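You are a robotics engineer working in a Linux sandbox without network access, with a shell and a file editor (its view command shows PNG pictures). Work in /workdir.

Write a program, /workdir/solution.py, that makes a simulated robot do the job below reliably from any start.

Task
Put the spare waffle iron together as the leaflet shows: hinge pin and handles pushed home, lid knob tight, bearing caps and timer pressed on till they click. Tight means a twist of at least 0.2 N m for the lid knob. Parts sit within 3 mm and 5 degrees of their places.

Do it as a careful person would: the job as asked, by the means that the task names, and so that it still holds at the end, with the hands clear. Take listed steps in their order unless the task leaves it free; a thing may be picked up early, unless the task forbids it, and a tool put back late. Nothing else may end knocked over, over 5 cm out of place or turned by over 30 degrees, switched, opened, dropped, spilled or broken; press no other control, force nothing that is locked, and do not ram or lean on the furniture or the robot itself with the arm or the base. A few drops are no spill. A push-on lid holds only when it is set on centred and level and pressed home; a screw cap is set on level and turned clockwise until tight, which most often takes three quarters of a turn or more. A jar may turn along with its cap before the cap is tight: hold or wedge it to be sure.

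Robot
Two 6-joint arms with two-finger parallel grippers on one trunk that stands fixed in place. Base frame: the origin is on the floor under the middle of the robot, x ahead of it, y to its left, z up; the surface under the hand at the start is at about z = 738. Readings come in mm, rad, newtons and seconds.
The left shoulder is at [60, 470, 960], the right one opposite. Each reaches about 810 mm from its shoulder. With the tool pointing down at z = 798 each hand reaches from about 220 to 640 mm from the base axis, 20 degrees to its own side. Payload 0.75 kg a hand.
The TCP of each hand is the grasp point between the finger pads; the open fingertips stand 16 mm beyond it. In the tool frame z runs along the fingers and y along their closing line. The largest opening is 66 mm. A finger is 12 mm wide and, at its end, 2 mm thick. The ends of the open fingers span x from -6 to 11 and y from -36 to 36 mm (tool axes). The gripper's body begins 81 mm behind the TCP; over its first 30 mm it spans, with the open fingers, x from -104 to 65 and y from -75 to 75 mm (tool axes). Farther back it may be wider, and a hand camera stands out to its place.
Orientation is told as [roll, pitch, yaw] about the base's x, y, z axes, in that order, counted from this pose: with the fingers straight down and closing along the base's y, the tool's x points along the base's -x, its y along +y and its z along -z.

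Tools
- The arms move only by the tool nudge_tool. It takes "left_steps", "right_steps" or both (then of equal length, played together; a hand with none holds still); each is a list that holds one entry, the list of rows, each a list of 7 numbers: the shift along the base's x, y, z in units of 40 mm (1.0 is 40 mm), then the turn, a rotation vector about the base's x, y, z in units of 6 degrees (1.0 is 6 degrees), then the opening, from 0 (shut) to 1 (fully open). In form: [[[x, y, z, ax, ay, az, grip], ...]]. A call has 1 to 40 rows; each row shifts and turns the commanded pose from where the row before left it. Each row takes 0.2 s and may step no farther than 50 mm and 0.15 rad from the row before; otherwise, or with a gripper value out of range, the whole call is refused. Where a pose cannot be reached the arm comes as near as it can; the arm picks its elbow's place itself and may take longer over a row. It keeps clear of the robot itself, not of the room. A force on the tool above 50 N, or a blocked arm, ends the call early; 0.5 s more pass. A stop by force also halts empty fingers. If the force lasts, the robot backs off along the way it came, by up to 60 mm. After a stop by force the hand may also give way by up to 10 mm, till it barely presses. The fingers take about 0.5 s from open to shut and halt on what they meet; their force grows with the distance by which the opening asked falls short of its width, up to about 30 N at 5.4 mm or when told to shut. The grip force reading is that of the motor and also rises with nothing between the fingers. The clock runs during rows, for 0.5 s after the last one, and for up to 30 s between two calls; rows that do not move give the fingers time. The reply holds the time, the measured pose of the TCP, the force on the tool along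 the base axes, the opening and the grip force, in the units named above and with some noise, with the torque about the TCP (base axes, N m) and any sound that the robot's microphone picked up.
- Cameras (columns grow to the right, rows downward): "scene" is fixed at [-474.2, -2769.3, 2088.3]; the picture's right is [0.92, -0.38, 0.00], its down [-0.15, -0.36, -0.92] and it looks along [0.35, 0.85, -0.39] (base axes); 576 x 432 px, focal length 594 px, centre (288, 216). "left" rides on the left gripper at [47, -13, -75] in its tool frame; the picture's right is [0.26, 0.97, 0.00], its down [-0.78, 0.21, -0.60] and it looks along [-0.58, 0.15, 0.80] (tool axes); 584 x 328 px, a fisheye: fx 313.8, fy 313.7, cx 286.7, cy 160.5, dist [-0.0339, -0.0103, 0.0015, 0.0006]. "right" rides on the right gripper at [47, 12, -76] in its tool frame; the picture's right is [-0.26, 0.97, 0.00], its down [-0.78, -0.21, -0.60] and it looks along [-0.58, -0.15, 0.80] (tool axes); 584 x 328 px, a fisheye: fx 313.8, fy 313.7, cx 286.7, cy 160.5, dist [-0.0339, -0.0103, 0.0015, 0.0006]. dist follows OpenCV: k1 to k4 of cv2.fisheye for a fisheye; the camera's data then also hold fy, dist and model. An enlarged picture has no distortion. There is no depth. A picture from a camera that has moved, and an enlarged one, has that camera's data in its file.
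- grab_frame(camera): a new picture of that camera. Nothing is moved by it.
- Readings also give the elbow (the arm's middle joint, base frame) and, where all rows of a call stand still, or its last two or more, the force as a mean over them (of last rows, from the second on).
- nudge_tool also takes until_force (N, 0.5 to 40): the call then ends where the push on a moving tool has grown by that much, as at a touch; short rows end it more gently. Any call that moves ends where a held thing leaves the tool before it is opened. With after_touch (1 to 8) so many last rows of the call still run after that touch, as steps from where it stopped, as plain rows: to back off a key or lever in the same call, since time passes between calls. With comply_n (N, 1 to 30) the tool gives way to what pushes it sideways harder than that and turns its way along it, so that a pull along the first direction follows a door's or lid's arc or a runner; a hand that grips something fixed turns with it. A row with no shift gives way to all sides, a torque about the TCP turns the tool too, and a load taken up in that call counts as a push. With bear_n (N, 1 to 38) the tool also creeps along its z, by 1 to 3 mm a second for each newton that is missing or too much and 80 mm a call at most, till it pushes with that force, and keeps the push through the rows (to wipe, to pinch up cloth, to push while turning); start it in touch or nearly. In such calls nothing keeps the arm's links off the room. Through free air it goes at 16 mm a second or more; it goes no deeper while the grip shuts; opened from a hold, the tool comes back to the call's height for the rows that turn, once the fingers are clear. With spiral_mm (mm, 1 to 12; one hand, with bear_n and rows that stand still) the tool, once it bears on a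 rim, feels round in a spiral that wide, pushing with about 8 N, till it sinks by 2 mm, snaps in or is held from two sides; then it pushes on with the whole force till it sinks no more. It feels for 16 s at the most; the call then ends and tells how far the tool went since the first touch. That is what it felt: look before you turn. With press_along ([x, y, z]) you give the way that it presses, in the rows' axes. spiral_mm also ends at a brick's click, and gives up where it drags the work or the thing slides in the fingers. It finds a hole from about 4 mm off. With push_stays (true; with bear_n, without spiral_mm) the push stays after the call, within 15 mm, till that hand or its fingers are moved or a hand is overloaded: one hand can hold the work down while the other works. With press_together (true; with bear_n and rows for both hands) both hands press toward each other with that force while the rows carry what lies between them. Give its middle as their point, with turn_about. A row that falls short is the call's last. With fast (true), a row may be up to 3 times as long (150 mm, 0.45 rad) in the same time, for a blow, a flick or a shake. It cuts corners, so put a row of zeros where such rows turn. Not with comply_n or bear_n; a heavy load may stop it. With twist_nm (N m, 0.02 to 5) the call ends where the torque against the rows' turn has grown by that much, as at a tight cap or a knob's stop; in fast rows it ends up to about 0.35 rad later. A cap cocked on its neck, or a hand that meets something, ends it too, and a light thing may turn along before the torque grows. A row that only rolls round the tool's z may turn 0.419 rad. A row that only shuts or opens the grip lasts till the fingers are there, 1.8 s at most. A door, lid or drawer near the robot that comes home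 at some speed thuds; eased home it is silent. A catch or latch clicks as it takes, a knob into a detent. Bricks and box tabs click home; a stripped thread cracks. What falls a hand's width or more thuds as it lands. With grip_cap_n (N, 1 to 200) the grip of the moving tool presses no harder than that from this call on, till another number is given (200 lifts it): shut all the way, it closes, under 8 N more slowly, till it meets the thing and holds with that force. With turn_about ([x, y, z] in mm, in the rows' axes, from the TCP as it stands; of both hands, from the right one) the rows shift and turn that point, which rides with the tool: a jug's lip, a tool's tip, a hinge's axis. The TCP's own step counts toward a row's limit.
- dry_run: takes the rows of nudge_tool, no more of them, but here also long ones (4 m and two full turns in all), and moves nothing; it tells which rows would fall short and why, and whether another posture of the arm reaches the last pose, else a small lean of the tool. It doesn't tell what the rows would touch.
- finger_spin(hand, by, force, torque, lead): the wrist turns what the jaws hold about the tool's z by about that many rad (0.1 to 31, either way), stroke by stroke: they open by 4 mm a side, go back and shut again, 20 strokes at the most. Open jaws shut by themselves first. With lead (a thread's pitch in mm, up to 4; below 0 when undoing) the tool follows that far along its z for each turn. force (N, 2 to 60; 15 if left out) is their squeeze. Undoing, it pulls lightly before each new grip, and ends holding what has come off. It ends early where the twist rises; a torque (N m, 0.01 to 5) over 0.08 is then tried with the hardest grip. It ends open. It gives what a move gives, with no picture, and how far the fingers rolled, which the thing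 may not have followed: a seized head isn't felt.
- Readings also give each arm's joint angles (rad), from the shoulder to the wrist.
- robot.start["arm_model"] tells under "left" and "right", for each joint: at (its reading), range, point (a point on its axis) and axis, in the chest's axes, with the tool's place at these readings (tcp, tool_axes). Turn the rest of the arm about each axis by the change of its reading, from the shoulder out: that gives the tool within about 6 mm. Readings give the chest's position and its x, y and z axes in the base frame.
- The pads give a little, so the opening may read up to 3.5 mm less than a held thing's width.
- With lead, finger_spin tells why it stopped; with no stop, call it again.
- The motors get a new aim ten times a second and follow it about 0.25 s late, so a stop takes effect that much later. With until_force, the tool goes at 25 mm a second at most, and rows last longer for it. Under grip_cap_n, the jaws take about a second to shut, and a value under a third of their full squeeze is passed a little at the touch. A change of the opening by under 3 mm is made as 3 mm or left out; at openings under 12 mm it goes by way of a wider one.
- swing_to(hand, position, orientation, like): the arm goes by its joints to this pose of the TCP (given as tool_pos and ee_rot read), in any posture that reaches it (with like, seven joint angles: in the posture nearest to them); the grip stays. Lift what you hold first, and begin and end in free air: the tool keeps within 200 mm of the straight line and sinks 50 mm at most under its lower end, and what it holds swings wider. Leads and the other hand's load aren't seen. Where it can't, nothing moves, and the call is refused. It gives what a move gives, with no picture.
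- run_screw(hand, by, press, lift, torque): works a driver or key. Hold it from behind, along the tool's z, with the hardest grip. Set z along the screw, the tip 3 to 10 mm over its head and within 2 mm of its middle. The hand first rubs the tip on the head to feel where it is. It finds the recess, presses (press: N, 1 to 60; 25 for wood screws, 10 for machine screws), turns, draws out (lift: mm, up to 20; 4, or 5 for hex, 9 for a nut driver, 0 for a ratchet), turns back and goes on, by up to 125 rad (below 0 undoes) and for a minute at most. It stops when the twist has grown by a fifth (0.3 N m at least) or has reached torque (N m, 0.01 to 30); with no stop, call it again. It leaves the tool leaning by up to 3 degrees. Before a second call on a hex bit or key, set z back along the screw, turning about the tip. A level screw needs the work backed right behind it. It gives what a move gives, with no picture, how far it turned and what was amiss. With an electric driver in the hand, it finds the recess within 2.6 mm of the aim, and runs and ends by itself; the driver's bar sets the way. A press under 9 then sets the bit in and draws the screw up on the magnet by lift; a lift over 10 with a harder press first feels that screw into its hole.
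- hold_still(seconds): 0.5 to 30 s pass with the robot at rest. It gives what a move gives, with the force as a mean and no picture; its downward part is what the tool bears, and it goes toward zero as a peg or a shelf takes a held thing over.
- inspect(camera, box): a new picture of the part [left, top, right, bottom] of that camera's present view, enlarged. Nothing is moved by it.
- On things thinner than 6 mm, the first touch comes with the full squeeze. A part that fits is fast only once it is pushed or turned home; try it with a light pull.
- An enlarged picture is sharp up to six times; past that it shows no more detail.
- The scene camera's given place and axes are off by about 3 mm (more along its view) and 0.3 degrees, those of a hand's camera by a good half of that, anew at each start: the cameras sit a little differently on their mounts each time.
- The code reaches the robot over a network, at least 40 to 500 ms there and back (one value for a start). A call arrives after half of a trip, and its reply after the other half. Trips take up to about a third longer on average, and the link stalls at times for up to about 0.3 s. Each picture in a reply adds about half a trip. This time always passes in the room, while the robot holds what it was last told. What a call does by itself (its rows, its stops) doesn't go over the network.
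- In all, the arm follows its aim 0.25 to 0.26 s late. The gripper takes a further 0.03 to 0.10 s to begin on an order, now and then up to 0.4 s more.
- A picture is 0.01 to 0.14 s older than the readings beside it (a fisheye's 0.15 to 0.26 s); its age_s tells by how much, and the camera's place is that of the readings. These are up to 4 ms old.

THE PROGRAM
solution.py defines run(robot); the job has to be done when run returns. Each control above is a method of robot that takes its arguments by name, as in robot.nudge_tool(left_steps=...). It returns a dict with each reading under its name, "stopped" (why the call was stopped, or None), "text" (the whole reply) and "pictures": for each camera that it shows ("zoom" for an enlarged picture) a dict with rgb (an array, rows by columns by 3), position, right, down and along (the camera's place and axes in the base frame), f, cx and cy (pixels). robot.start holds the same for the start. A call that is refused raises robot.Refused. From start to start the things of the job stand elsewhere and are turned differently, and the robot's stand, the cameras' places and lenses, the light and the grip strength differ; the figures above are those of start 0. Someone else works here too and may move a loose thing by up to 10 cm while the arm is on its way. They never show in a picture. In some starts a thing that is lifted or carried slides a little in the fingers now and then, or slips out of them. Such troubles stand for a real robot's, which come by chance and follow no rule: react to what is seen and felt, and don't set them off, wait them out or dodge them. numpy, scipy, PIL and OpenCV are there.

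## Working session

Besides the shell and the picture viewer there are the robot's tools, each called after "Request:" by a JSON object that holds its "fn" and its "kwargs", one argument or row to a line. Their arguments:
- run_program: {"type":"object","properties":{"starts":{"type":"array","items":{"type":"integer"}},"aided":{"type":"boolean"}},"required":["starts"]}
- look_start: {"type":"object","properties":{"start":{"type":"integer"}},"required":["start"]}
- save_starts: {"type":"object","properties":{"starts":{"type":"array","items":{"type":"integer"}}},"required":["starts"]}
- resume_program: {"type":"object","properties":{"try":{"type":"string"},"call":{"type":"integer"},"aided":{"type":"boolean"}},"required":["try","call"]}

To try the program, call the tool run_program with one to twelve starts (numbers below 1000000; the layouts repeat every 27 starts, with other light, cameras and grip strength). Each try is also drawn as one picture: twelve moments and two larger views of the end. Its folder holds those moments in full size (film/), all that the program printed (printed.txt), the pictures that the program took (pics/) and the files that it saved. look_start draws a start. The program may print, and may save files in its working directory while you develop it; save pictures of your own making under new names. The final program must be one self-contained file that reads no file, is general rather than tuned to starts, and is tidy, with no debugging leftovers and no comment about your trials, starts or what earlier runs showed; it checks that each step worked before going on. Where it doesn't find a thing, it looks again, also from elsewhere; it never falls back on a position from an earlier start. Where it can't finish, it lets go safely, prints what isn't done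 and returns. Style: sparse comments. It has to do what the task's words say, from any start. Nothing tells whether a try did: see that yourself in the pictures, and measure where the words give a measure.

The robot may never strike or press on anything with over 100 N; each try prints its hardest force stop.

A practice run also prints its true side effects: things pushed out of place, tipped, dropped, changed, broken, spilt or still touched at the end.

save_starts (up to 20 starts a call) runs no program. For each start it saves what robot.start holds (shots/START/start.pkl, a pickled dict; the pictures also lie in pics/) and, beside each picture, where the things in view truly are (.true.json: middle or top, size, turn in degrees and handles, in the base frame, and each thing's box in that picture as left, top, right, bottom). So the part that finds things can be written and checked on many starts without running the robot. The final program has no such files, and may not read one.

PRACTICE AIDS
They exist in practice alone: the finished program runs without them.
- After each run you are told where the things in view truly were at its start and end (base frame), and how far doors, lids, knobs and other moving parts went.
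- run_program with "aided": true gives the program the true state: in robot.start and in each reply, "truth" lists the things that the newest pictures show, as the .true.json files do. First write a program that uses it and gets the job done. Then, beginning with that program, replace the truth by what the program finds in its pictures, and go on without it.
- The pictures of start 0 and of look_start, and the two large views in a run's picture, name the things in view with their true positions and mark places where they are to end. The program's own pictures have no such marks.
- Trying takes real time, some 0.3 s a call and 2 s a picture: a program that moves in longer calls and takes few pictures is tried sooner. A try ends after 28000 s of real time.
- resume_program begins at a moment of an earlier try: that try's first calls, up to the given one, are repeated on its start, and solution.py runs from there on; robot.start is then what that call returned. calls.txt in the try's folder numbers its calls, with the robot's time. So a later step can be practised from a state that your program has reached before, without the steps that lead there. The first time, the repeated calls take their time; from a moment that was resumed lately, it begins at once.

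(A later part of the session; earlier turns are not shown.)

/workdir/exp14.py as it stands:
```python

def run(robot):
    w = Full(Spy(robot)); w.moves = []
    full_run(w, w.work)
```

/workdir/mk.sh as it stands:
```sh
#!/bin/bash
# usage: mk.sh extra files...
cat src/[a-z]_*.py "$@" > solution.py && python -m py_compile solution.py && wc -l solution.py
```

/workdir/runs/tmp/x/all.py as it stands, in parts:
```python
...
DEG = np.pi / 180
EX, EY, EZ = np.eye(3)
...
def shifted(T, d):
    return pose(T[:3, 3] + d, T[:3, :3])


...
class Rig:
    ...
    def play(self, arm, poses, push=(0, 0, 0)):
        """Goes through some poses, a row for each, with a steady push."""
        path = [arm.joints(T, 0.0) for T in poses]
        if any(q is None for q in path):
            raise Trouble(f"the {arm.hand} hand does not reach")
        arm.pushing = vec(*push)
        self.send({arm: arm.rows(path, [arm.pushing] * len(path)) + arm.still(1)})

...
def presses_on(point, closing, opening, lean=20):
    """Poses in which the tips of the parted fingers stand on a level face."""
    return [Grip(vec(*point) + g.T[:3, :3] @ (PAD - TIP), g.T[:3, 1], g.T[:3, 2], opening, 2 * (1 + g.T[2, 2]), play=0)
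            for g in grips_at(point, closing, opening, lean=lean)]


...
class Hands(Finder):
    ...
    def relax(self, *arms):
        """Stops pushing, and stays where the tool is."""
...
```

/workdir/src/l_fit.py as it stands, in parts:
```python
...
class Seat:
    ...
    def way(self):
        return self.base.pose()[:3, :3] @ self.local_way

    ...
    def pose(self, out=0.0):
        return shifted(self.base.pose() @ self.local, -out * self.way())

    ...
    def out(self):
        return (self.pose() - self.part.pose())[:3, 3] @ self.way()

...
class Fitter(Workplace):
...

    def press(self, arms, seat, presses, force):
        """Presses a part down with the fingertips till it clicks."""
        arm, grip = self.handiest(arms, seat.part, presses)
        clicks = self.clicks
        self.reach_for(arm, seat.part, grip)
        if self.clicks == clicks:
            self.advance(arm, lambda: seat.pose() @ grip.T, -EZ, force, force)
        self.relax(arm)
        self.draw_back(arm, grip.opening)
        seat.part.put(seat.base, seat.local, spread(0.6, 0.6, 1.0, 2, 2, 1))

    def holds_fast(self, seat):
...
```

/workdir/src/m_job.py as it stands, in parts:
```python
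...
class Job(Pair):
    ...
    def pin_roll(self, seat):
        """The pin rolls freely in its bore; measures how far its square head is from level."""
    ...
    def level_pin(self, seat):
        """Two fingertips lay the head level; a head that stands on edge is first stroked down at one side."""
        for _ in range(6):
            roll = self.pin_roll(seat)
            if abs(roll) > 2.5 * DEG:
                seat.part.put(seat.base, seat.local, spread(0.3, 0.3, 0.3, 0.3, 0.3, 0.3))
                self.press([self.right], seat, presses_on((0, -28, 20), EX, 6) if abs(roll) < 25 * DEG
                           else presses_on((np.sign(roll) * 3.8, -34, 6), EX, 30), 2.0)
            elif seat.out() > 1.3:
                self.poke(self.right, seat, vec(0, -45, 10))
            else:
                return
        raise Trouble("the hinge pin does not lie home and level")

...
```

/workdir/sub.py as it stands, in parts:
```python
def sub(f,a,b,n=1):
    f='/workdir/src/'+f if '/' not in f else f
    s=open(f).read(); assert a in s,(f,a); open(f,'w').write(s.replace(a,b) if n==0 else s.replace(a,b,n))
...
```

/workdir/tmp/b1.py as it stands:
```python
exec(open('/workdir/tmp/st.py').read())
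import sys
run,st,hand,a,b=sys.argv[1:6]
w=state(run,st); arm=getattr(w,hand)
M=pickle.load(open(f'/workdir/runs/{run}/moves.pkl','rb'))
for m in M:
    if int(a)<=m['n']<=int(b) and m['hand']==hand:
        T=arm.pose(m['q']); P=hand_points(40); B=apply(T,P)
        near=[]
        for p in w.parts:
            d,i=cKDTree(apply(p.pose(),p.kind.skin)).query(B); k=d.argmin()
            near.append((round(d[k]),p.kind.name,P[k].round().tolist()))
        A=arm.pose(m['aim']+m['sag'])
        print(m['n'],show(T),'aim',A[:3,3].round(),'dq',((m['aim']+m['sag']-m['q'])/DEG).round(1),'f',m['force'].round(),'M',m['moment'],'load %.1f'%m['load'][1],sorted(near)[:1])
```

```bash
cd /workdir; cat src/j_hands.py
```

```text
# ---------------------------------------------------------------- taking hold and putting down

PAD, TIP = vec(3, 0, 9), vec(3.4, 0, 16)
SLIP = spread(5, 0.3, 5, 1, 8, 1)


class Grip:
    """A pose of the tool in a part's axes; slant: the part turns so far as the fingers shut."""

    def __init__(self, point, closing, approach, width, cost, play=8.0, slant=0.0, sway=1.0):
        R = np.array([np.cross(closing, approach), closing, approach]).T
        self.shut = pose(point - R @ PAD, R)
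        self.T = pose(point - rz(slant) @ R @ PAD, rz(slant) @ R)
        self.width, self.cost, self.slant, self.sway = width, cost, slant, sway
        self.opening, self.gap = min(66.0, width + 2 * play), 0.0 if play else 3.0


def grips_at(point, closing, width, cost=0.0, lean=50, **how):
    closing = unit(closing)
    return [Grip(vec(*point), k * closing, rot(closing * a) @ (-EX if closing[2] else -EZ), width, cost, **how)
            for a in np.arange(-lean, min(lean + 1, 180), 10) * DEG for k in BOTH]


def pokes_at(point, way):
    """Poses in which the shut fingers meet an upright face with the corner of their tips."""
    found = []
    for lean in (20, 30, 40, 50):
        for k in BOTH:
            closing, approach = k * np.cross(way, EZ), np.sin(lean * DEG) * way - np.cos(lean * DEG) * EZ
            R = np.array([np.cross(closing, approach), closing, approach]).T
            corner = TIP + 5 * np.sign(R[:, 0] @ way) * EX
            found.append(Grip(point + R @ (PAD - corner), closing, approach, 0, abs(lean - 40) / 40, play=0))
    return found


def presses_on(point, closing, opening, lean=20):
    """Poses in which the tips of the parted fingers stand on a level face."""
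    return [Grip(vec(*point) + g.T[:3, :3] @ (PAD - TIP), g.T[:3, 1], g.T[:3, 2], opening, 2 * (1 + g.T[2, 2]), play=0)
            for g in grips_at(point, closing, opening, lean=lean)]


def every_grip(kind):
    if kind is PAN:
        return [g for k in BOTH for g in grips_at((0, k * 88.5, 20), EY, 3, sway=3)] + [
            g for k in BOTH for y in (0, 25, -25) for g in grips_at((k * 99, y, 11.5), EX, 2, 0.3 + abs(y) / 80, sway=3)]
    if kind is HOUSING:
        return [g for u in around(15) if u[0] > 0.6 and abs(u[1]) > 0.3
                for g in grips_at(92.2 * u + 15 * EZ, u, 5.5, 0.5 * abs(u[1]), 20, sway=4)]
    if kind is EARED:
        return [g for k in BOTH for g in grips_at((0, 106 * k, 15), EX, 28, lean=30, sway=2)] + [
            g for u in around(10) if abs(u[0]) > 0.3
            for g in grips_at(84 * u + 26 * EZ, u, 6, 1.6 - abs(u[1]), 40, play=6, sway=2)]
    if kind is BOSSED:
        return [g for u in around(15)[:12] for g in grips_at((0, 0, 26), u, 22, play=10)]
    if kind is LID:
        return grips_at((57.75, 0, 43), EX, 34.6, lean=30)
    if kind is BLOCK:
        return grips_at((0, 0, 27), EY, 38, lean=180) + grips_at((0, 0, 23), EX, 24, 0.25, 180)
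    if kind is CAP:
        return grips_at((0, 0, 22), EY, 49, lean=180, play=7) + grips_at((0, 0, 33), EX, 31, 0.8, 180)
    if kind is PIN:
        return grips_at((0, -32, 11), EX, 20, lean=180)
    if kind is KNOB:
        return [g for u in around(30)[:6] for g in grips_at((0, 0, 14), u, 30, lean=180)]
    if kind is TIMER:
        return grips_at((0, 0, 13), EY, 36, lean=180) + grips_at((0, 0, 13), EX, 48, 0.3, 180, play=7)
    return grips_at((10, 0, 11), EY, 24, lean=180)


def spin_grips():
    """Grips on the knob that put its axis on that of the wrist."""
    return [Grip(12.5 * EZ + 2.6 * np.cross(u, -EZ), u, -EZ, 30, 0) for u in around(30)]


def table_grips(kind):
    """Grips to shift a part by: a block clings less to pads on its sides, and a far long part can be met askew."""
    if kind is BLOCK:
        return grips_at((0, 0, 27), EY, 38, 1.2, 180) + grips_at((0, 0, 23), EX, 24, lean=180)
    point, closing, width = ((0, 0, 11), EY, 24) if kind is HANDLE else ((0, -30, 11), EX, 20)
    return every_grip(kind) + [
        g for slant in (-35, -20, 20, 35) if kind in (HANDLE, PIN)
        for g in grips_at(point, closing, width, 0.5 + abs(slant) / 40, play=21, slant=slant * DEG, sway=4)]


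def turning_grips(kind):
    """Grips that also get at a part on its side or on its head."""
    more = {HANDLE: grips_at((10, 0, 10), EZ, 20, lean=180),
            TIMER: grips_at((0, 0, 8), EY, 36, 0.2, 180) + grips_at((0, 0, 8), EX, 48, 0.4, 180, play=7),
            KNOB: [g for u in around(30)[:6] for g in grips_at((0, 0, 9.5), u, 30, 0.2, 180)]}
    return every_grip(kind) + more.get(kind, [])


class Hands(Finder):
    def stance(self, arm, T, weight=0.0):
        """How awkward a pose of the tool is; infinite if it is out of reach."""
        q = arm.joints(T) if T[2, 2] < -0.1 else None
        if q is None:
            return np.inf
        return (0.7 * np.arccos(max(-1.0, min(1.0, -T[2, 2]))) + 0.2 * abs(q[3]) + 0.08 * abs(q[5])
                + 1.5 * max(0, 0.95 - q[2]) + 2 * max(0, 0.55 - q[4])
                + 0.6 * max(0, arm.effort(q, weight) - STRAIN))

    def worst_stance(self, arm, poses, weight=0.0):
        """The worst stance on a way; infinite also if the wrist would have to turn past its stop."""
        worst = max(self.stance(arm, T, weight) for T in poses)
        if worst < np.inf and np.any(np.abs(np.diff([arm.joints(T)[5] for T in poses])) > 2.5):
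            return np.inf
        return worst

    def choose(self, arms, part, grips, places, way=45 * EZ):
        """The handiest (cost, arm, grip, place) to bring a part to one of the (cost, pose) places, or None."""
        rooms, best = {}, (np.inf,)

        def free(arm, grip, at, *without):
            if (arm, without) not in rooms:
                rooms[arm, without] = Room(self, arm, False, without)
            return (arm.joints(at @ pose(-55 * EZ)) is not None
                    and rooms[arm, without].clearance(arm.joints(at), grip.opening) > 1.0)

        picks = [(g.cost + self.stance(arm, part.pose() @ g.T, part.kind.weight), arm, g) for arm in arms for g in grips]
        for first, arm, grip in sorted(picks, key=lambda p: p[0]):
            if first >= best[0] or not free(arm, grip, part.pose() @ grip.T):
                continue
            ends = []
            for extra, place in places:
                if first + extra < best[0]:
                    T = place @ grip.shut
                    cost = first + extra + max(self.stance(arm, B, part.kind.weight) for B in (T, shifted(T, way)))
                    if cost < np.inf and arm.effort(arm.joints(T), part.kind.weight) < STRENGTH:
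                        ends.append((cost, place))
            for cost, place in sorted(ends, key=lambda e: e[0])[:6]:
                if cost < best[0] and free(arm, grip, place @ grip.shut, part):
                    best = cost, arm, grip, place
        return best if len(best) > 1 else None

    def handiest(self, arms, part, grips, poses=()):
        """The best (arm, grip) for a part that is to pass through the given poses."""
        rooms = {arm: Room(self, arm, partner=False) for arm in arms}
        rated = [(g.cost + self.worst_stance(arm, [T @ g.T for T in (part.pose(), *poses)]), arm, g)
                 for arm in arms for g in grips]
        for cost, arm, grip in sorted(rated, key=lambda r: r[0]):
            T = part.pose() @ grip.T
            if cost < np.inf and arm.joints(T @ pose(-55 * EZ)) is not None:
                if rooms[arm].clearance(arm.joints(T @ pose(-grip.gap * EZ)), grip.opening) > 0.5:
                    return arm, grip
        raise Trouble(f"no hand gets at the {part.kind.name}")

    def make_way(self, arm, T):
        """Brings the tool to T, with the other arm out of the way if need be."""
        try:
            if Room(self, arm).from_partner(arm.joints(T)) < 18:
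                raise Trouble("the other hand is there")
            self.travel(arm, T)
        except Trouble:
            if arm.held and not arm.has_hold():
                raise
            self.rest(self.other(arm))
            self.travel(arm, T)

    def sight(self, arm, part):
        """Measures a part that lies before the hand, and what is around it; returns how far it has moved."""
        view, was = self.picture(arm), part.pose()
        if part.fitted:
            self.unsettle()
            self.measure_work(view)
        else:
            loosen = lambda much: part.loosen(lying(part.local, 2.5 * much, 2.5 * much))
            loosen(1)
            if not self.search(view, [part], loosen):
                raise self.lose(part)
            self.measure_all(view, part)
        return gap(was, part.pose())[0]

    def reach_for(self, arm, part, grip):
        at = lambda back: part.pose() @ grip.T @ pose(-back * EZ)
        self.make_way(arm, at(55))
        if self.sight(arm, part) > 18:
            raise Trouble(f"the {part.kind.name} has moved")
        arm.grip = grip.opening / 66
        self.glide(arm, at(30), 6)
        self.settle(arm, lambda: at(26), 1.5, 3)
        self.glide(arm, at(5), 6)
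        arm.touching = part
        self.advance(arm, lambda: at(0), at(0)[:3, 2], 4.0, near=1.0)

    def grasp(self, arm, part, grip):
        self.set_grip(arm, 0)
        arm.hold, arm.slipped = grip, False
        if not arm.has_hold() or arm.width > grip.width + 4:
            self.draw_back(arm, grip.opening)
            raise Trouble(f"the fingers missed the {part.kind.name}")
        off = inv(part.pose() @ grip.T @ pose(PAD)) @ arm.pose() @ pose(PAD)
        off = pose(off[:3, 3] * (1, 0, 1), ry(rotvec(off[:3, :3])[1]))
        part.put(arm, pose(PAD) @ inv(grip.shut @ pose(PAD) @ off), np.zeros((6, 6)))
        arm.held = part
        self.doubt_hold(arm, grip.sway)

    def doubt_hold(self, arm, much):
        part = arm.held
        part.loosen(seen_from(inv(part.local) @ pose(PAD), spread(0.8, 0.25, 0.8, 0.8, 1.5, 0.6) * much ** 2))

    def laid_like(self, part, local):
        """Where a part lies on the table, given that it rests on the same face as at local."""
        lies = inv(self.table.pose()) @ part.pose()
        return pose((*lies[:2, 3], local[2, 3]), rz(yaw_of(lies @ inv(local))) @ local[:3, :3])

    def overhang(self, P):
        """How far points lie beyond where the table is known to be."""
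        P = apply(inv(self.axes), P)[:, :2]
        return np.maximum(self.low - P, P - self.high).max()

    def slide_nearer(self, arm, ease):
        """Slides the held part over the table to where the shoulder lifts it with ease."""
        T, things, weight = arm.pose(), Room(self, arm).things, arm.held.kind.weight
        load = apply(T, self.load_of(arm))
        P, over = np.vstack([load, apply(T, hand_points(arm.width))]), max(20, self.overhang(load))
        apart, inward = min(12, nearest(things, P, 20).min() - 1), unit((shoulder(arm.hand) - T[:3, 3]) * (1, 1, 0))
        found = [(max(arm.effort(arm.q, weight), ease), 0 * EZ)]
        for angle in np.arange(-60, 61, 15) * DEG:
            for far in range(10, 200, 10):
                shift = far * rz(angle) @ inward
                q = arm.joints(shifted(T, shift), min(0.15, far / 300))
                if q is None or nearest(things, P + shift, 20).min() < apart or self.overhang(load + shift) > over:
                    break
                found.append((max(arm.effort(q, weight), ease) + far / 500, shift))
        shift = min(found, key=lambda f: f[0])[1]
        if any(shift):
            self.glide(arm, shifted(T, shift), 5)
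        if arm.effort(arm.q, weight) > STRENGTH + 0.04 * self.tries ** 2:
            local, name = self.laid_like(arm.held, arm.held.rested), arm.held.kind.name
            self.let_go(arm, self.table, local, lying(local, 3, 3))
            raise Trouble(f"the {name} is too far out to be lifted")

    def lift(self, arm, height=30):
        part, ease = arm.held, EASE - 0.4 * min(self.tries, 3)
        if part.pose()[2, 3] < self.table.pose()[2, 3] + 8 and arm.effort(arm.q, part.kind.weight) > ease:
            self.slide_nearer(arm, ease)
        if gap(self.table.pose() @ part.rested, part.pose())[0] < 130:
            part.rested = self.laid_like(part, part.rested)
        arm.borne, arm.borne_at, arm.touching = part.kind.weight, apply(part.local, part.kind.centre), None
        self.glide(arm, self.raised(arm, arm.pose(), height), 6)

    def measure_held(self, view, arm):
        """Measures the held part; a fit that is clearly better some way off means that it has slid in the fingers."""
        part, dice = arm.held, self.belief.dice
        if not arm.has_hold():
            raise Trouble(f"the {part.kind.name} slipped out")
        near, slid = self.expect(view, part).best(dice), seen_from(inv(part.local) @ pose(PAD), SLIP)
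        far = Fit(view, part.shape, near.C0, near.S + slid, near.others).best(dice, 6)
        self.report2(view, part, near, far)
        if far.shown > max(40, 0.7 * near.shown) and far.worth() > max(0.55, near.worth() + 0.1):
            part.loosen(slid)
            self.belief.take(view.arm.eye, part, far)
            self.record(view, part, far, True)
            return True
        return self.search(view, [part], lambda much: self.doubt_hold(arm, much))

    def take(self, arm, part, grip):
        self.reach_for(arm, part, grip)
        if part.parent is self.table:
            part.rested = part.local
        self.grasp(arm, part, grip)
        self.lift(arm)
        self.doubt_hold(arm, grip.sway)
        self.measure_held(self.picture(arm), arm)

    def advance(self, arm, goal, way, most, firm=0.0, near=0.5, step=4.0):
        """Moves along way till goal() is near and holds against firm newtons, or pushing with most is in vain.

        Returns how far off the goal still is.
        """
        off = lambda: goal()[:3, 3] - arm.pose()[:3, 3]
        force, was, trim, clicks, soft = 0.0, 0.0, np.zeros(3), self.clicks, arm.softness(way)
        for _ in range(45):
            before = off() @ way
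            if before < near and (was >= firm or before < -4):
                break
            lead = np.clip(before + 0.3, 0.5, 2.0 if force > 1.5 else step)
            path = self.line(arm, arm.pose(), shifted(goal(), (lead - before) * way + trim), 2.0)
            if path is None:
                break
            path += [path[-1]] * int(abs(force - was) / 3)
            push = np.outer(np.linspace(was, force, len(path) + 1)[1:], way)
            if not self.send({arm: arm.rows(path, push) + arm.still(1)}):
                was = 0.0
                break
            was, gain = force, before - off() @ way
            self.advanced(arm, goal, way, force)
            aside = off() - (off() @ way) * way
            trim = 0.85 * trim + 0.6 * unit(aside) * max(0, np.linalg.norm(aside) - 0.4)
            trim *= min(1, 2.5 / (np.linalg.norm(trim) + 1e-9))
            stalled = gain < 0.35 * lead
            if self.clicks > clicks or stalled and force >= most:
                break
            if stalled or off() @ way < near:
                force = min(most, force + min(2.0, 2.5 / soft) + 0.35 * force)
            else:
                force = max(0, force - max(0, gain - lead) / soft)
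        arm.pushing, arm.eased = was * way, arm.joints(shifted(goal(), -(off() @ way) * way), 0.0)
        return off() @ way

    def report2(self, view, part, near, far):
        pass

    def advanced(self, arm, goal, way, force):
        pass

    def relax(self, *arms):
        """Stops pushing, and stays where the tool is."""
        count = 1 + int(max(np.linalg.norm(arm.pushing) for arm in arms) / 4)
        fading, plans = np.linspace(1, 0, count + 1)[1:], {}
        for arm in arms:
            arm.side[1:3] = 0
            arm.last = arm.q if arm.eased is None else (arm.q + arm.eased) / 2
            plans[arm] = arm.rows([arm.last] * count, np.outer(fading, arm.pushing)) + arm.still(1)
            arm.pushing = np.zeros(3)
        self.send(plans)

    def let_go(self, arm, base, local, cov):
        part = arm.held
        arm.borne = 0.0
        self.relax(arm)
        part.put(base, local, cov)
        arm.held = None
        self.draw_back(arm, arm.hold.opening)

    def draw_back(self, arm, opening):
        self.set_grip(arm, opening)
        self.glide(arm, arm.pose() @ pose(-30 * EZ), 5)
        arm.touching, arm.grip = None, 1.0
        self.glide(arm, arm.pose() @ pose(-25 * EZ), 8)

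    def set_down(self, arm, local):
        """Puts the held part on the table and measures where it lies."""
        part = arm.held
        at = lambda up: shifted(self.table.pose() @ local, up * EZ) @ inv(part.local)
        self.make_way(arm, at(30))
        self.doubt_hold(arm, 1.5)
        self.measure_held(self.picture(arm), arm)
        self.glide(arm, at(8), 6)
        arm.touching = self.table
        above = self.advance(arm, lambda: at(0), -EZ, 6.0, 2.0)
        if above > 14 + 2 * self.tries:
            raise Trouble(f"something is in the way of the {part.kind.name}")
        if above < -4 and self.advance(arm, lambda: at(-16), -EZ, 2.0) < 1:
            self.low, self.high = self.low + 25, self.high - 25
            raise Trouble(f"there is no table under the {part.kind.name}")
        local, held = self.laid_like(part, local), part.local
        self.let_go(arm, self.table, local, lying(local, 2.0, 2.0))
        try:
            self.sight(arm, part)
        except Trouble:
            self.shed(arm, part, held)
            raise

    def shed(self, arm, part, held):
        """Strips off a part that has come along on a finger, by setting it down again and moving on past it."""
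        view, opened = self.picture(arm), (arm.width - arm.hold.width) / 2 * EY
        fit = max((Fit(view, part.shape, inv(arm.eye.local) @ shifted(held, k * opened), spread(2, 2, 2, 3, 3, 3))
                   .best(self.belief.dice) for k in BOTH), key=Fit.worth)
        if fit.worth() > 0.55:
            T = shifted(arm.pose(), (part.pose() - arm.eye.pose() @ fit.C)[:3, 3])
            self.glide(arm, shifted(T, 6 * EZ), 6)
            arm.touching = self.table
            self.advance(arm, lambda: shifted(T, -14 * EZ), -EZ, 6.0)
            self.relax(arm)
            self.draw_back(arm, 66)
```

```bash
cd /workdir; sed -n 120,179p src/dev_log.py; cat sub.py; for s in 61 66; do awk '/recheck_pin|#### attempt/{a=NR} {l[NR]=$0} END{}' runs/058_start$s/out.txt; grep -n "hinge pin" runs/058_start$s/out.txt | grep -v "^.*v[0-9]* [lr] " | tail -14 | cut -c1-170; done
```

```text
        t = min(ts, key=lambda t: np.linalg.norm(np.array(t['centre']) - part.centre()))
        tr = 'truth %s z%s yaw %s tilt %s' % (t['centre'], t['foot_top_z'], t['yaw'], t['tilt'])
    say('   REPORT c%d' % self.robot.n, part.kind.name, 'vs seat', show(inv(seat.pose()) @ part.pose()), tr)
Logged.report = _report
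def _troubled(self, t):
    import traceback
    say('TROUBLE c%d' % self.robot.n, repr(t), '|', ' '.join(f.name for f in traceback.extract_tb(t.__traceback__)[1:]))
Logged.troubled = _troubled
class Full(Logged, Job):
    def look_at(self, arm, at, d):
        say('=== look', arm.hand, at.round(), 'turn', self.turn, 'c%d cpu %.0f' % (self.robot.n, time.process_time()), [k.name for k in self.missing()])
        super().look_at(arm, at, d)
    def lose(self, part):
        say('LOST c%d' % self.robot.n, part.kind.name); return super().lose(part)
    def steps(self):
        st = super().steps()
        if not hasattr(self, 'seats'): self.seats = [s for _, s in st]
        return [(f, s) for (f, _), s in zip(st, self.seats)]
    def attempt(self, action, most):
        say('#### attempt done=%d' % self.done, (ORDER + (FRAME,))[self.done].name if self.frame.fitted else 'table', 'c%d t%.0f cpu%.0f' % (self.robot.n, self.reply['time'], time.process_time()))
        save_state(self, 's%d' % self.done if self.frame.fitted else 'table')
        return super().attempt(action, most)
    def go_on(self):
        if not self.frame.fitted: self.attempt(self.prepare, 8)
        steps = self.steps(); self.assemble(steps[self.done:]); self.check_over(steps)
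def judge(w):
    """the true state against the seats"""
    w.robot.grab_frame(camera='scene')
    F = [T for k, T, t in w.robot.truth if k is FRAME][0]; ideal = {}
    for s in getattr(w, 'seats', []):
        B = (F if s.base is w.frame else ideal[s.base.kind]) @ (flat(0, 0, 106) if s.kind is HOUSING else flat(0, 0, s.local[2, 3]) if s.kind in (BOSSED, KNOB) else s.local); ideal[s.kind] = B
        _, T, t = min([t for t in w.robot.truth if t[0] is s.kind], key=lambda t: gap(t[1], B)[0])
        D = inv(B) @ T
        say('JUDGE %-14s %s yaw %.1f height %.1f tilt %d' % (s.kind.name, apply(D, s.kind.shape.middle) - s.kind.shape.middle, wrap(yaw_of(D), 2 * np.pi / (s.kind.turns or 9999)) / DEG, t['foot_top_z'][1] - t['foot_top_z'][0], t['tilt']))
def full_run(w, action):
    import traceback
    try:
        action(); say('FINISHED')
    except Exception:
        traceback.print_exc(file=OUT); say('FAILED')
    try:
        w.stand_back(); judge(w)
    except Exception:
        traceback.print_exc(file=OUT)
    finish(w)
def run_steps(w, first, last):
    w.frame.fitted = True
    if not hasattr(w, 'seats'): w.seats = [s for _, s in w.steps()]
    for k, (step, _) in enumerate(w.steps()):
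        if first <= k <= last:
            say('#### step', k, step.__name__, 'c%d t%.0f cpu%.0f' % (w.robot.n, w.reply['time'], time.process_time()))
            w.do_step(step, w.seats[k]); save_state(w, 's%d' % (k + 1))
def patch(w):
    for k, v in dict(clicks=0, pops=0, lost=[], turn=0, leads=[], handled=[]).items(): w.__dict__.setdefault(k, v)
    for p in w.parts:
        for k, v in dict(trust=3, sense=1, rested=p.local).items(): p.__dict__.setdefault(k, v)
    if not hasattr(w, 'probe'): w.probe = Part(w.belief, KNOB, w.table, np.eye(4), np.zeros((6, 6)))
    for arm in w.arms:
        arm.eased = arm.watched = None; arm.slipped = False
        if not hasattr(arm, 'borne'): arm.borne, arm.borne_at = 0.0, np.zeros(3)
def sub(f,a,b,n=1):
    f='/workdir/src/'+f if '/' not in f else f
    s=open(f).read(); assert a in s,(f,a); open(f,'w').write(s.replace(a,b) if n==0 else s.replace(a,b,n))
def between(f,a,b,new):
    """replace from the start of a up to (not including) b"""
    f='/workdir/src/'+f if '/' not in f else f
    s=open(f).read(); i=s.index(a); j=s.index(b,i) if b else len(s); open(f,'w').write(s[:i]+new+s[j:])
1230:   REPORT c1035 hinge pin vs seat (-0.8 -0.3 0.9 | 2.1 -0.2 0.6) truth [357.0, -8.0, 882.0] z[872.0, 893.0] yaw -89.0 tilt 1
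1245:   REPORT c1041 hinge pin vs seat (-0.4 0.4 -0.3 | 0.7 2.3 0.5) truth [356.0, -9.0, 883.0] z[871.0, 894.0] yaw -88.0 tilt 5
1656:   REPORT c1302 hinge pin vs seat (-1.5 -0.8 -0.0 | 0.9 9.1 0.5) truth [355.0, -7.0, 882.0] z[870.0, 895.0] yaw -88.0 tilt 7
1680:   REPORT c1318 hinge pin vs seat (-0.0 -2.0 -0.0 | -1.7 1.8 1.5) truth [354.0, -8.0, 882.0] z[871.0, 893.0] yaw -88.0 tilt 1
1700:   REPORT c1336 hinge pin vs seat (-0.0 -1.1 -0.1 | -2.0 4.4 -0.6) truth [356.0, -8.0, 882.0] z[870.0, 895.0] yaw -88.0 tilt 8
1714:   REPORT c1339 hinge pin vs seat (-1.2 0.6 -0.1 | -1.1 7.8 1.3) truth [356.0, -8.0, 882.0] z[870.0, 895.0] yaw -88.0 tilt 8
1738:   REPORT c1355 hinge pin vs seat (-0.4 -2.1 0.0 | -1.7 2.9 0.9) truth [355.0, -8.0, 882.0] z[871.0, 894.0] yaw -88.0 tilt 3
1762:   REPORT c1371 hinge pin vs seat (-1.2 -2.0 -0.1 | 1.5 8.0 0.3) truth [353.0, -9.0, 882.0] z[870.0, 894.0] yaw -88.0 tilt 6
1785:   REPORT c1389 hinge pin vs seat (-0.0 -2.8 -0.0 | -1.7 1.4 1.0) truth [354.0, -9.0, 882.0] z[871.0, 893.0] yaw -88.0 tilt 1
1806:   REPORT c1408 hinge pin vs seat (0.4 -1.4 -0.3 | -2.4 3.0 -1.2) truth [357.0, -9.0, 882.0] z[870.0, 895.0] yaw -88.0 tilt 8
1807:TROUBLE c1408 Trouble('the hinge pin does not lie home and level') | <lambda> recheck_pin level_pin
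1830:   REPORT c1413 hinge pin vs seat (-1.1 -0.7 -0.1 | -1.7 7.6 0.9) truth [357.0, -9.0, 882.0] z[870.0, 895.0] yaw -88.0 tilt 8
1853:   REPORT c1433 hinge pin vs seat (0.1 -0.1 -0.1 | -1.3 1.3 1.6) truth [356.0, -9.0, 882.0] z[871.0, 893.0] yaw -88.0 tilt 1
1865:JUDGE hinge pin      [ 0.73 -0.99 -2.  ] yaw 1.0 height 22.0 tilt 1
1057:   REPORT c880 hinge pin vs seat (0.2 -15.0 -1.4 | -1.2 0.4 -0.2) truth [350.0, -15.0, 892.0] z[880.0, 903.0] yaw -89.0 tilt 2
1077:   REPORT c887 hinge pin vs seat (0.1 -13.8 -1.6 | -0.9 -0.2 -0.1) truth [351.0, -15.0, 892.0] z[880.0, 904.0] yaw -89.0 tilt 3
1097:   REPORT c896 hinge pin vs seat (0.1 -0.3 -1.6 | -1.5 -0.1 -0.4) truth [364.0, -15.0, 892.0] z[880.0, 904.0] yaw -89.0 tilt 3
1111:   REPORT c902 hinge pin vs seat (-0.7 -0.5 -0.4 | -2.3 5.1 -0.5) truth [365.0, -16.0, 892.0] z[881.0, 904.0] yaw -89.0 tilt 7
1465:   REPORT c1131 hinge pin vs seat (-1.1 0.1 -0.0 | -1.7 7.7 1.4) truth [364.0, -15.0, 892.0] z[880.0, 904.0] yaw -89.0 tilt 8
1488:   REPORT c1149 hinge pin vs seat (-0.5 -2.4 0.0 | -1.4 3.6 0.9) truth [362.0, -15.0, 892.0] z[881.0, 904.0] yaw -89.0 tilt 3
1513:   REPORT c1169 hinge pin vs seat (-0.4 -1.0 -0.3 | 0.9 3.0 0.7) truth [363.0, -15.0, 892.0] z[881.0, 903.0] yaw -89.0 tilt 1
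1537:   REPORT c1186 hinge pin vs seat (-0.9 -1.6 0.0 | -0.8 6.5 1.4) truth [362.0, -15.0, 892.0] z[880.0, 904.0] yaw -89.0 tilt 6
1562:   REPORT c1204 hinge pin vs seat (-0.1 -1.7 0.1 | -2.4 1.1 0.7) truth [362.0, -15.0, 892.0] z[881.0, 903.0] yaw -89.0 tilt 1
1582:   REPORT c1223 hinge pin vs seat (-0.3 -1.1 -0.1 | -1.4 4.4 -0.7) truth [365.0, -15.0, 892.0] z[880.0, 904.0] yaw -89.0 tilt 8
1594:   REPORT c1226 hinge pin vs seat (-1.2 -1.1 -0.0 | -1.6 6.9 0.4) truth [365.0, -15.0, 892.0] z[880.0, 904.0] yaw -89.0 tilt 8
1608:TROUBLE c1243 Trouble('the hinge pin does not lie home and level') | <lambda> recheck_pin level_pin
1632:   REPORT c1248 hinge pin vs seat (0.2 -0.4 -0.1 | -0.6 0.7 1.1) truth [364.0, -15.0, 892.0] z[881.0, 903.0] yaw -89.0 tilt 1
1644:JUDGE hinge pin      [-1.24  0.04 -2.  ] yaw 0.0 height 22.0 tilt 1
```

```bash
cd /workdir; grep -n -A6 "^PIN\|^HOUSING\|^LID" src/d_parts.py | cut -c1-150; grep -n -A14 "def play\|def glide\|def settle" src/h_world.py src/i_survey.py src/g_find.py| cut -d- -f3- | cut -c1-140
```

```text
165:HOUSING = Kind("housing", housing_shape, 2.5, 1, (8, 0, 12), 5.5)
166-CAP = Kind("bearing cap", cap_shape, 1.5, 2, (0, 0, 22), 0.2)
167-HANDLE = Kind("handle", handle_shape, 1.5, 1, (2, 0, 10), 0.2)
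168-EARED = Kind("eared grid", eared_shape, 3, 2, (0, 0, 10), 6.5)
169-BOSSED = Kind("bossed grid", bossed_shape, 2.5, 0, (0, 0, 10), 7.2)
170:LID = Kind("lid", lid_shape, 2.5, 1, (12, 0, 22), 5.5)
171:PIN = Kind("hinge pin", pin_shape, 1.5, 1, (0, -18, 10), 0.3)
172-KNOB = Kind("lid knob", knob_shape, 1.5, 0, (0, 0, 12), 0.1)
173-TIMER = Kind("timer", timer_shape, 1.5, 1, (0, 0, 12), 0.2)
src/h_world.py:134:    def glide(self, arm, T, step=12.0, **how):
        """A straight move of the tool."""
        path = None if T is None else self.line(arm, arm.pose(), T, step)
        if path is None:
            raise Trouble(f"the {arm.hand} hand does not reach")
        free = self.send({arm: arm.rows(path) + arm.still(2)}, **how)
        if free and arm.touching is None:
            arm.learn()
        return free

src/h_world.py:144:    def play(self, arm, poses, push=(0, 0, 0)):
        """Goes through some poses, a row for each, with a steady push."""
        path = [arm.joints(T, 0.0) for T in poses]
        if any(q is None for q in path):
            raise Trouble(f"the {arm.hand} hand does not reach")
        arm.pushing = vec(*push)
        self.send({arm: arm.rows(path, [arm.pushing] * len(path)) + arm.still(1)})

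src/h_world.py:152:    def settle(self, arm, goal, within=0.8, tries=4):
        """Repeats small moves till the tool is at the pose that goal() gives."""
        for _ in range(tries):
            far, turned = gap(arm.pose(), goal())
            if far < within and turned < within * DEG:
                break
            self.glide(arm, goal(), 6.0)

    def load_of(self, arm):
        carried = [apply(inv(arm.pose()) @ p.pose(), p.kind.coarse) for p in self.parts if p.rides_on(arm)]
        return thinned(np.vstack(carried), 12.0) if carried else None

    def raised(self, arm, T, height):
        """A pose above T, drawn in towards the shoulder as far as it has to be."""
        inward = unit((shoulder(arm.hand) - T[:3, 3]) * (1, 1, 0))
```

```bash
cd /workdir; grep -n -A12 "^def pin_shape\|^def housing_shape" src/d_parts.py | cut -c1-150; awk 'NR>=1715 && NR<=1738' runs/058_start61/out.txt | grep -v " v1" | cut -c1-170; python tmp/b1.py 058_start61 s14 right 1340 1356 2>&1 | cut -c1-170 | tail -18
```

```text
52:def housing_shape(s):
53-    for radius, k in ((95, 1), (89.5, -1)):
54-        s.ring(radius, 26, (k, 0), (0, 1), keep=lambda P: np.abs(P[:, 0]) > 0.19)
55-    s.ring(95, 0.8, (1, 0), (0, -1), r=3)
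56-    s.ring(88, 4, (-1, 0), (0, 1), INNER)
57-    s.rod(95, (3, 26), solid=False)
58-    s.solid(drum(95, (0, 26)), drum(89.5, (4, 99)), r=2)
59-    s.box((-168, -94), pm(11), (14.3, 26), skip=(1,))
60-    s.box((94, 180), pm(11), (14.3, 26), skip=(3,))
61-    s.box((180, 250), pm(7), (15, 25), skip=(3,))
62-    for k in BOTH:
63-        for j in BOTH:
64-            s.line((j * 15.7, k * 88.5, 26), (j * 15.7, k * 93.5, 26), (-j, 0, 0), EZ)
--
124:def pin_shape(s):
125-    s.box(pm(10), (-45, -15), (0, 20), r=2)
126-    s.rod(4, (-15, 44.5), (10, 0), "y")
127-    s.ring(4, 44.5, (1, 0), (0, 1), centre=(10, 0), axis="y", r=0.5)
128-
129-
130-def knob_shape(s):
131-    s.rod(15, (6.2, 18.6))
132-    s.ring(15, 18.6, (1, 0), (1, 1))
133-    s.ring(13.3, 21, (1, 1), (0, 1))
134-    s.ring(15, 6.2, (1, 0), (1, -1))
135-    s.solid(drum(13.3, (6, 21)))
136-    s.rod(8.8, (0, 6))
      adv c1345 r F0.0 left 0.1 off (0.3 0.5 0.1 | -0.3 0.0 -0.1) w5.8 f[11. 19.  1.] dq[-0.  -0.9  0.8  0.  -0.3 -0.5]
      adv c1346 r F0.0 left 0.9 off (0.4 -0.3 0.9 | 0.1 -0.3 -0.3) w5.8 f[ 9. 16.  0.] dq[ 0.  -0.4 -0.2  0.1  0.4 -0.7]
      adv c1347 r F1.6 left 0.2 off (-0.7 0.2 0.2 | 0.2 0.1 -0.0) w5.8 f[ -7. -11.   1.] dq[ 0.   1.4 -0.7 -0.   0.7 -0.4]
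      adv c1348 r F2.0 left 0.1 off (-0.9 0.4 0.1 | 0.2 -0.0 0.1) w6.1 f[ -6. -11.   2.] dq[-0.1  1.5 -0.8 -0.1  0.8 -0.4]
   REPORT c1355 hinge pin vs seat (-0.4 -2.1 0.0 | -1.7 2.9 0.9) truth [355.0, -8.0, 882.0] z[871.0, 894.0] yaw -88.0 tilt 3
1340 (338.3 -10.7 969.1 | 179.9 -0.7 -178.5) aim [341. -10. 962.] dq [-0.2  1.3 -1.   0.1  0.5  0.1] f [ -9. -16.  -5.] M [ 0.2  -0.24  0.08] load 8.9 [(48, 'lid', [-2.0,
1342 (341.3 -11.0 938.9 | -179.4 -0.2 -179.7) aim [342. -11. 930.] dq [-0.1  1.3 -0.6  0.2  0.4 -0.2] f [0. 1. 4.] M [-0.13  0.21 -0.02] load 8.9 [(22, 'lid', [-2.0, -21.
1343 (340.2 -9.6 936.7 | -179.8 -0.5 -179.5) aim [340.  -9. 928.] dq [-0.   1.2 -0.5  0.3  0.4 -0.4] f [1. 1. 4.] M [-0.25  0.05 -0.06] load 8.9 [(22, 'lid', [-2.0, -21.0
1344 (340.7 -8.7 913.6 | -179.7 -0.6 -179.4) aim [340. -10. 906.] dq [ 0.   0.8  0.  -0.1  0.3 -0.4] f [-1. -2.  3.] M [ 0.1  -0.1  -0.01] load 9.0 [(7, 'lid', [-2.0, -22
1345 (340.2 -9.3 910.8 | -179.5 -0.5 -179.5) aim [340. -10. 916.] dq [-0.  -0.9  0.8  0.  -0.3 -0.5] f [11. 19.  1.] M [-0.17  0.2  -0.01] load 9.0 [(6, 'lid', [-2.0, -24
1346 (339.9 -10.7 911.3 | -179.9 0.1 -179.4) aim [339. -11. 915.] dq [ 0.  -0.4 -0.2  0.1  0.4 -0.7] f [ 9. 16.  0.] M [-0.06  0.14 -0.06] load 8.9 [(5, 'lid', [-2.0, -24
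1347 (338.8 -10.1 910.7 | -180.0 -0.3 -179.1) aim [338. -11. 901.] dq [ 0.   1.4 -0.7 -0.   0.7 -0.4] f [ -7. -11.   1.] M [ 0.14 -0.17  0.  ] load 8.9 [(6, 'lid', [1.0, 
1348 (338.6 -9.9 910.6 | -179.9 -0.1 -179.0) aim [339. -12. 901.] dq [-0.1  1.5 -0.8 -0.1  0.8 -0.4] f [ -6. -11.   2.] M [ 0.11  0.1  -0.02] load 8.9 [(6, 'lid', [-5.0, 
1349 (338.4 -10.7 912.8 | -179.5 -0.2 -179.0) aim [339. -11. 910.] dq [-0.1  0.2  0.1  0.  -0.1 -0.5] f [ -5. -10.  -2.] M [ 0.26 -0.2   0.  ] load 8.9 [(6, 'lid', [-0.0,
1350 (338.4 -10.7 912.8 | -179.5 -0.2 -179.0) aim [339. -11. 910.] dq [-0.1  0.2  0.1  0.  -0.1 -0.5] f [-5. -9. -2.] M [ 0.2  -0.19  0.  ] load 8.9 [(6, 'lid', [-0.0, -2
1351 (338.5 -12.3 940.2 | -179.1 -0.2 -178.8) aim [339. -10. 952.] dq [ 0.  -0.5 -1.2  0.1  0.7 -0.1] f [ 1.  3. -6.] M [ 0.31 -0.04  0.05] load 8.9 [(22, 'lid', [-2.0, -
1352 (338.2 -13.1 965.5 | -178.8 -0.2 -178.8) aim [339. -12. 964.] dq [-0.1  0.6 -0.8  0.1  0.4 -0.4] f [ -6. -10.  -5.] M [ 0.25 -0.2   0.01] load 8.9 [(44, 'lid', [-2.0
1353 (290.8 -42.5 1010.6 | -171.3 3.8 -128.3) aim [ 292.  -44. 1016.] dq [-0.2 -0.7  0.1  0.1 -0.1 -0.6] f [ 7. 16.  3.] M [-0.15  0.17 -0.06] load 7.7 [(90, 'lid', [8.0,
1356 (340.2 -10.2 968.0 | -179.7 -0.2 -179.0) aim [342.  -9. 960.] dq [-0.2  0.9 -0.2  0.3 -0.2 -0.3] f [ -9. -16.  -4.] M [ 0.2  -0.2   0.04] load 8.9 [(47, 'lid', [-2.0
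```

```bash
cd /workdir; grep -n "eased" src/*.py | cut -c1-160; cat > tmp/p.py <<'E'
from sub import *
sub('l_fit.py','''    def press(self, arms, seat, presses, force):
        """Presses a part down with the fingertips till it clicks."""''','''    def press(self, arms, seat, presses, force):
        """Presses a part down with the fingertips till it clicks; one that goes in sideways is stroked towards home."""''')
sub('l_fit.py','''-EZ, force, force)
        self.relax(arm)
''','''-EZ, force, force)
        if not seat.local_way[2]:
            self.play(arm, [shifted(arm.pose(), far * seat.way()) for far in (1, 2, 3)], arm.pushing)
        self.relax(arm)
''')
sub('m_job.py','''        for _ in range(6):
            roll = self.pin_roll(seat)
            if abs(roll) > 2.5 * DEG:''','''        for k in range(7):
            roll = self.pin_roll(seat)
            if abs(roll) > (2.5 + 0.15 * k) * DEG:''')
sub('m_job.py','presses_on((0, -28, 20), EX, 6)','presses_on((0, -31, 20), EX, 6)')
sub('m_job.py','elif seat.out() > 1.3:','elif seat.out() > 1.3 + 0.1 * k:')
E
PYTHONPATH=. python tmp/p.py; ./mk.sh src/dev_log.py exp14.py
```

```text
src/dev_log.py:178:        arm.eased = arm.watched = None; arm.slipped = False
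src/f_arm.py:91:        self.held = self.hold = self.touching = self.eased = self.watched = self.q = None
src/f_arm.py:172:        rows, self.eased = [], None
src/j_hands.py:301:        arm.pushing, arm.eased = was * way, arm.joints(shifted(goal(), -(off() @ way) * way), 0.0)
src/j_hands.py:316:            arm.last = arm.q if arm.eased is None else (arm.q + arm.eased) / 2
3810 solution.py
```

```bash
cd /workdir; grep -n -A12 "def press" src/l_fit.py; grep -n -A14 "def level_pin" src/m_job.py; tail -4 solution.py; ls runs | tail -3
```

```text
247:    def press(self, arms, seat, presses, force):
248-        """Presses a part down with the fingertips till it clicks; one that goes in sideways is stroked towards home."""
249-        arm, grip = self.handiest(arms, seat.part, presses)
250-        clicks = self.clicks
251-        self.reach_for(arm, seat.part, grip)
252-        if self.clicks == clicks:
253-            self.advance(arm, lambda: seat.pose() @ grip.T, -EZ, force, force)
254-        if not seat.local_way[2]:
255-            self.play(arm, [shifted(arm.pose(), far * seat.way()) for far in (1, 2, 3)], arm.pushing)
256-        self.relax(arm)
257-        self.draw_back(arm, grip.opening)
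258-        seat.part.put(seat.base, seat.local, spread(0.6, 0.6, 1.0, 2, 2, 1))
259-
218:    def level_pin(self, seat):
219-        """Two fingertips lay the head level; a head that stands on edge is first stroked down at one side."""
220-        for k in range(7):
221-            roll = self.pin_roll(seat)
222-            if abs(roll) > (2.5 + 0.15 * k) * DEG:
223-                seat.part.put(seat.base, seat.local, spread(0.3, 0.3, 0.3, 0.3, 0.3, 0.3))
224-                self.press([self.right], seat, presses_on((0, -31, 20), EX, 6) if abs(roll) < 25 * DEG
225-                           else presses_on((np.sign(roll) * 3.8, -34, 6), EX, 30), 2.0)
226-            elif seat.out() > 1.3 + 0.1 * k:
227-                self.poke(self.right, seat, vec(0, -45, 10))
228-            else:
229-                return
230-        raise Trouble("the hinge pin does not lie home and level")
231-
232-    def roll(self, arm, q, start, end, step=0.14, **how):

def run(robot):
    w = Full(Spy(robot)); w.moves = []
    full_run(w, w.work)
059_start54
059_start63
tmp
```

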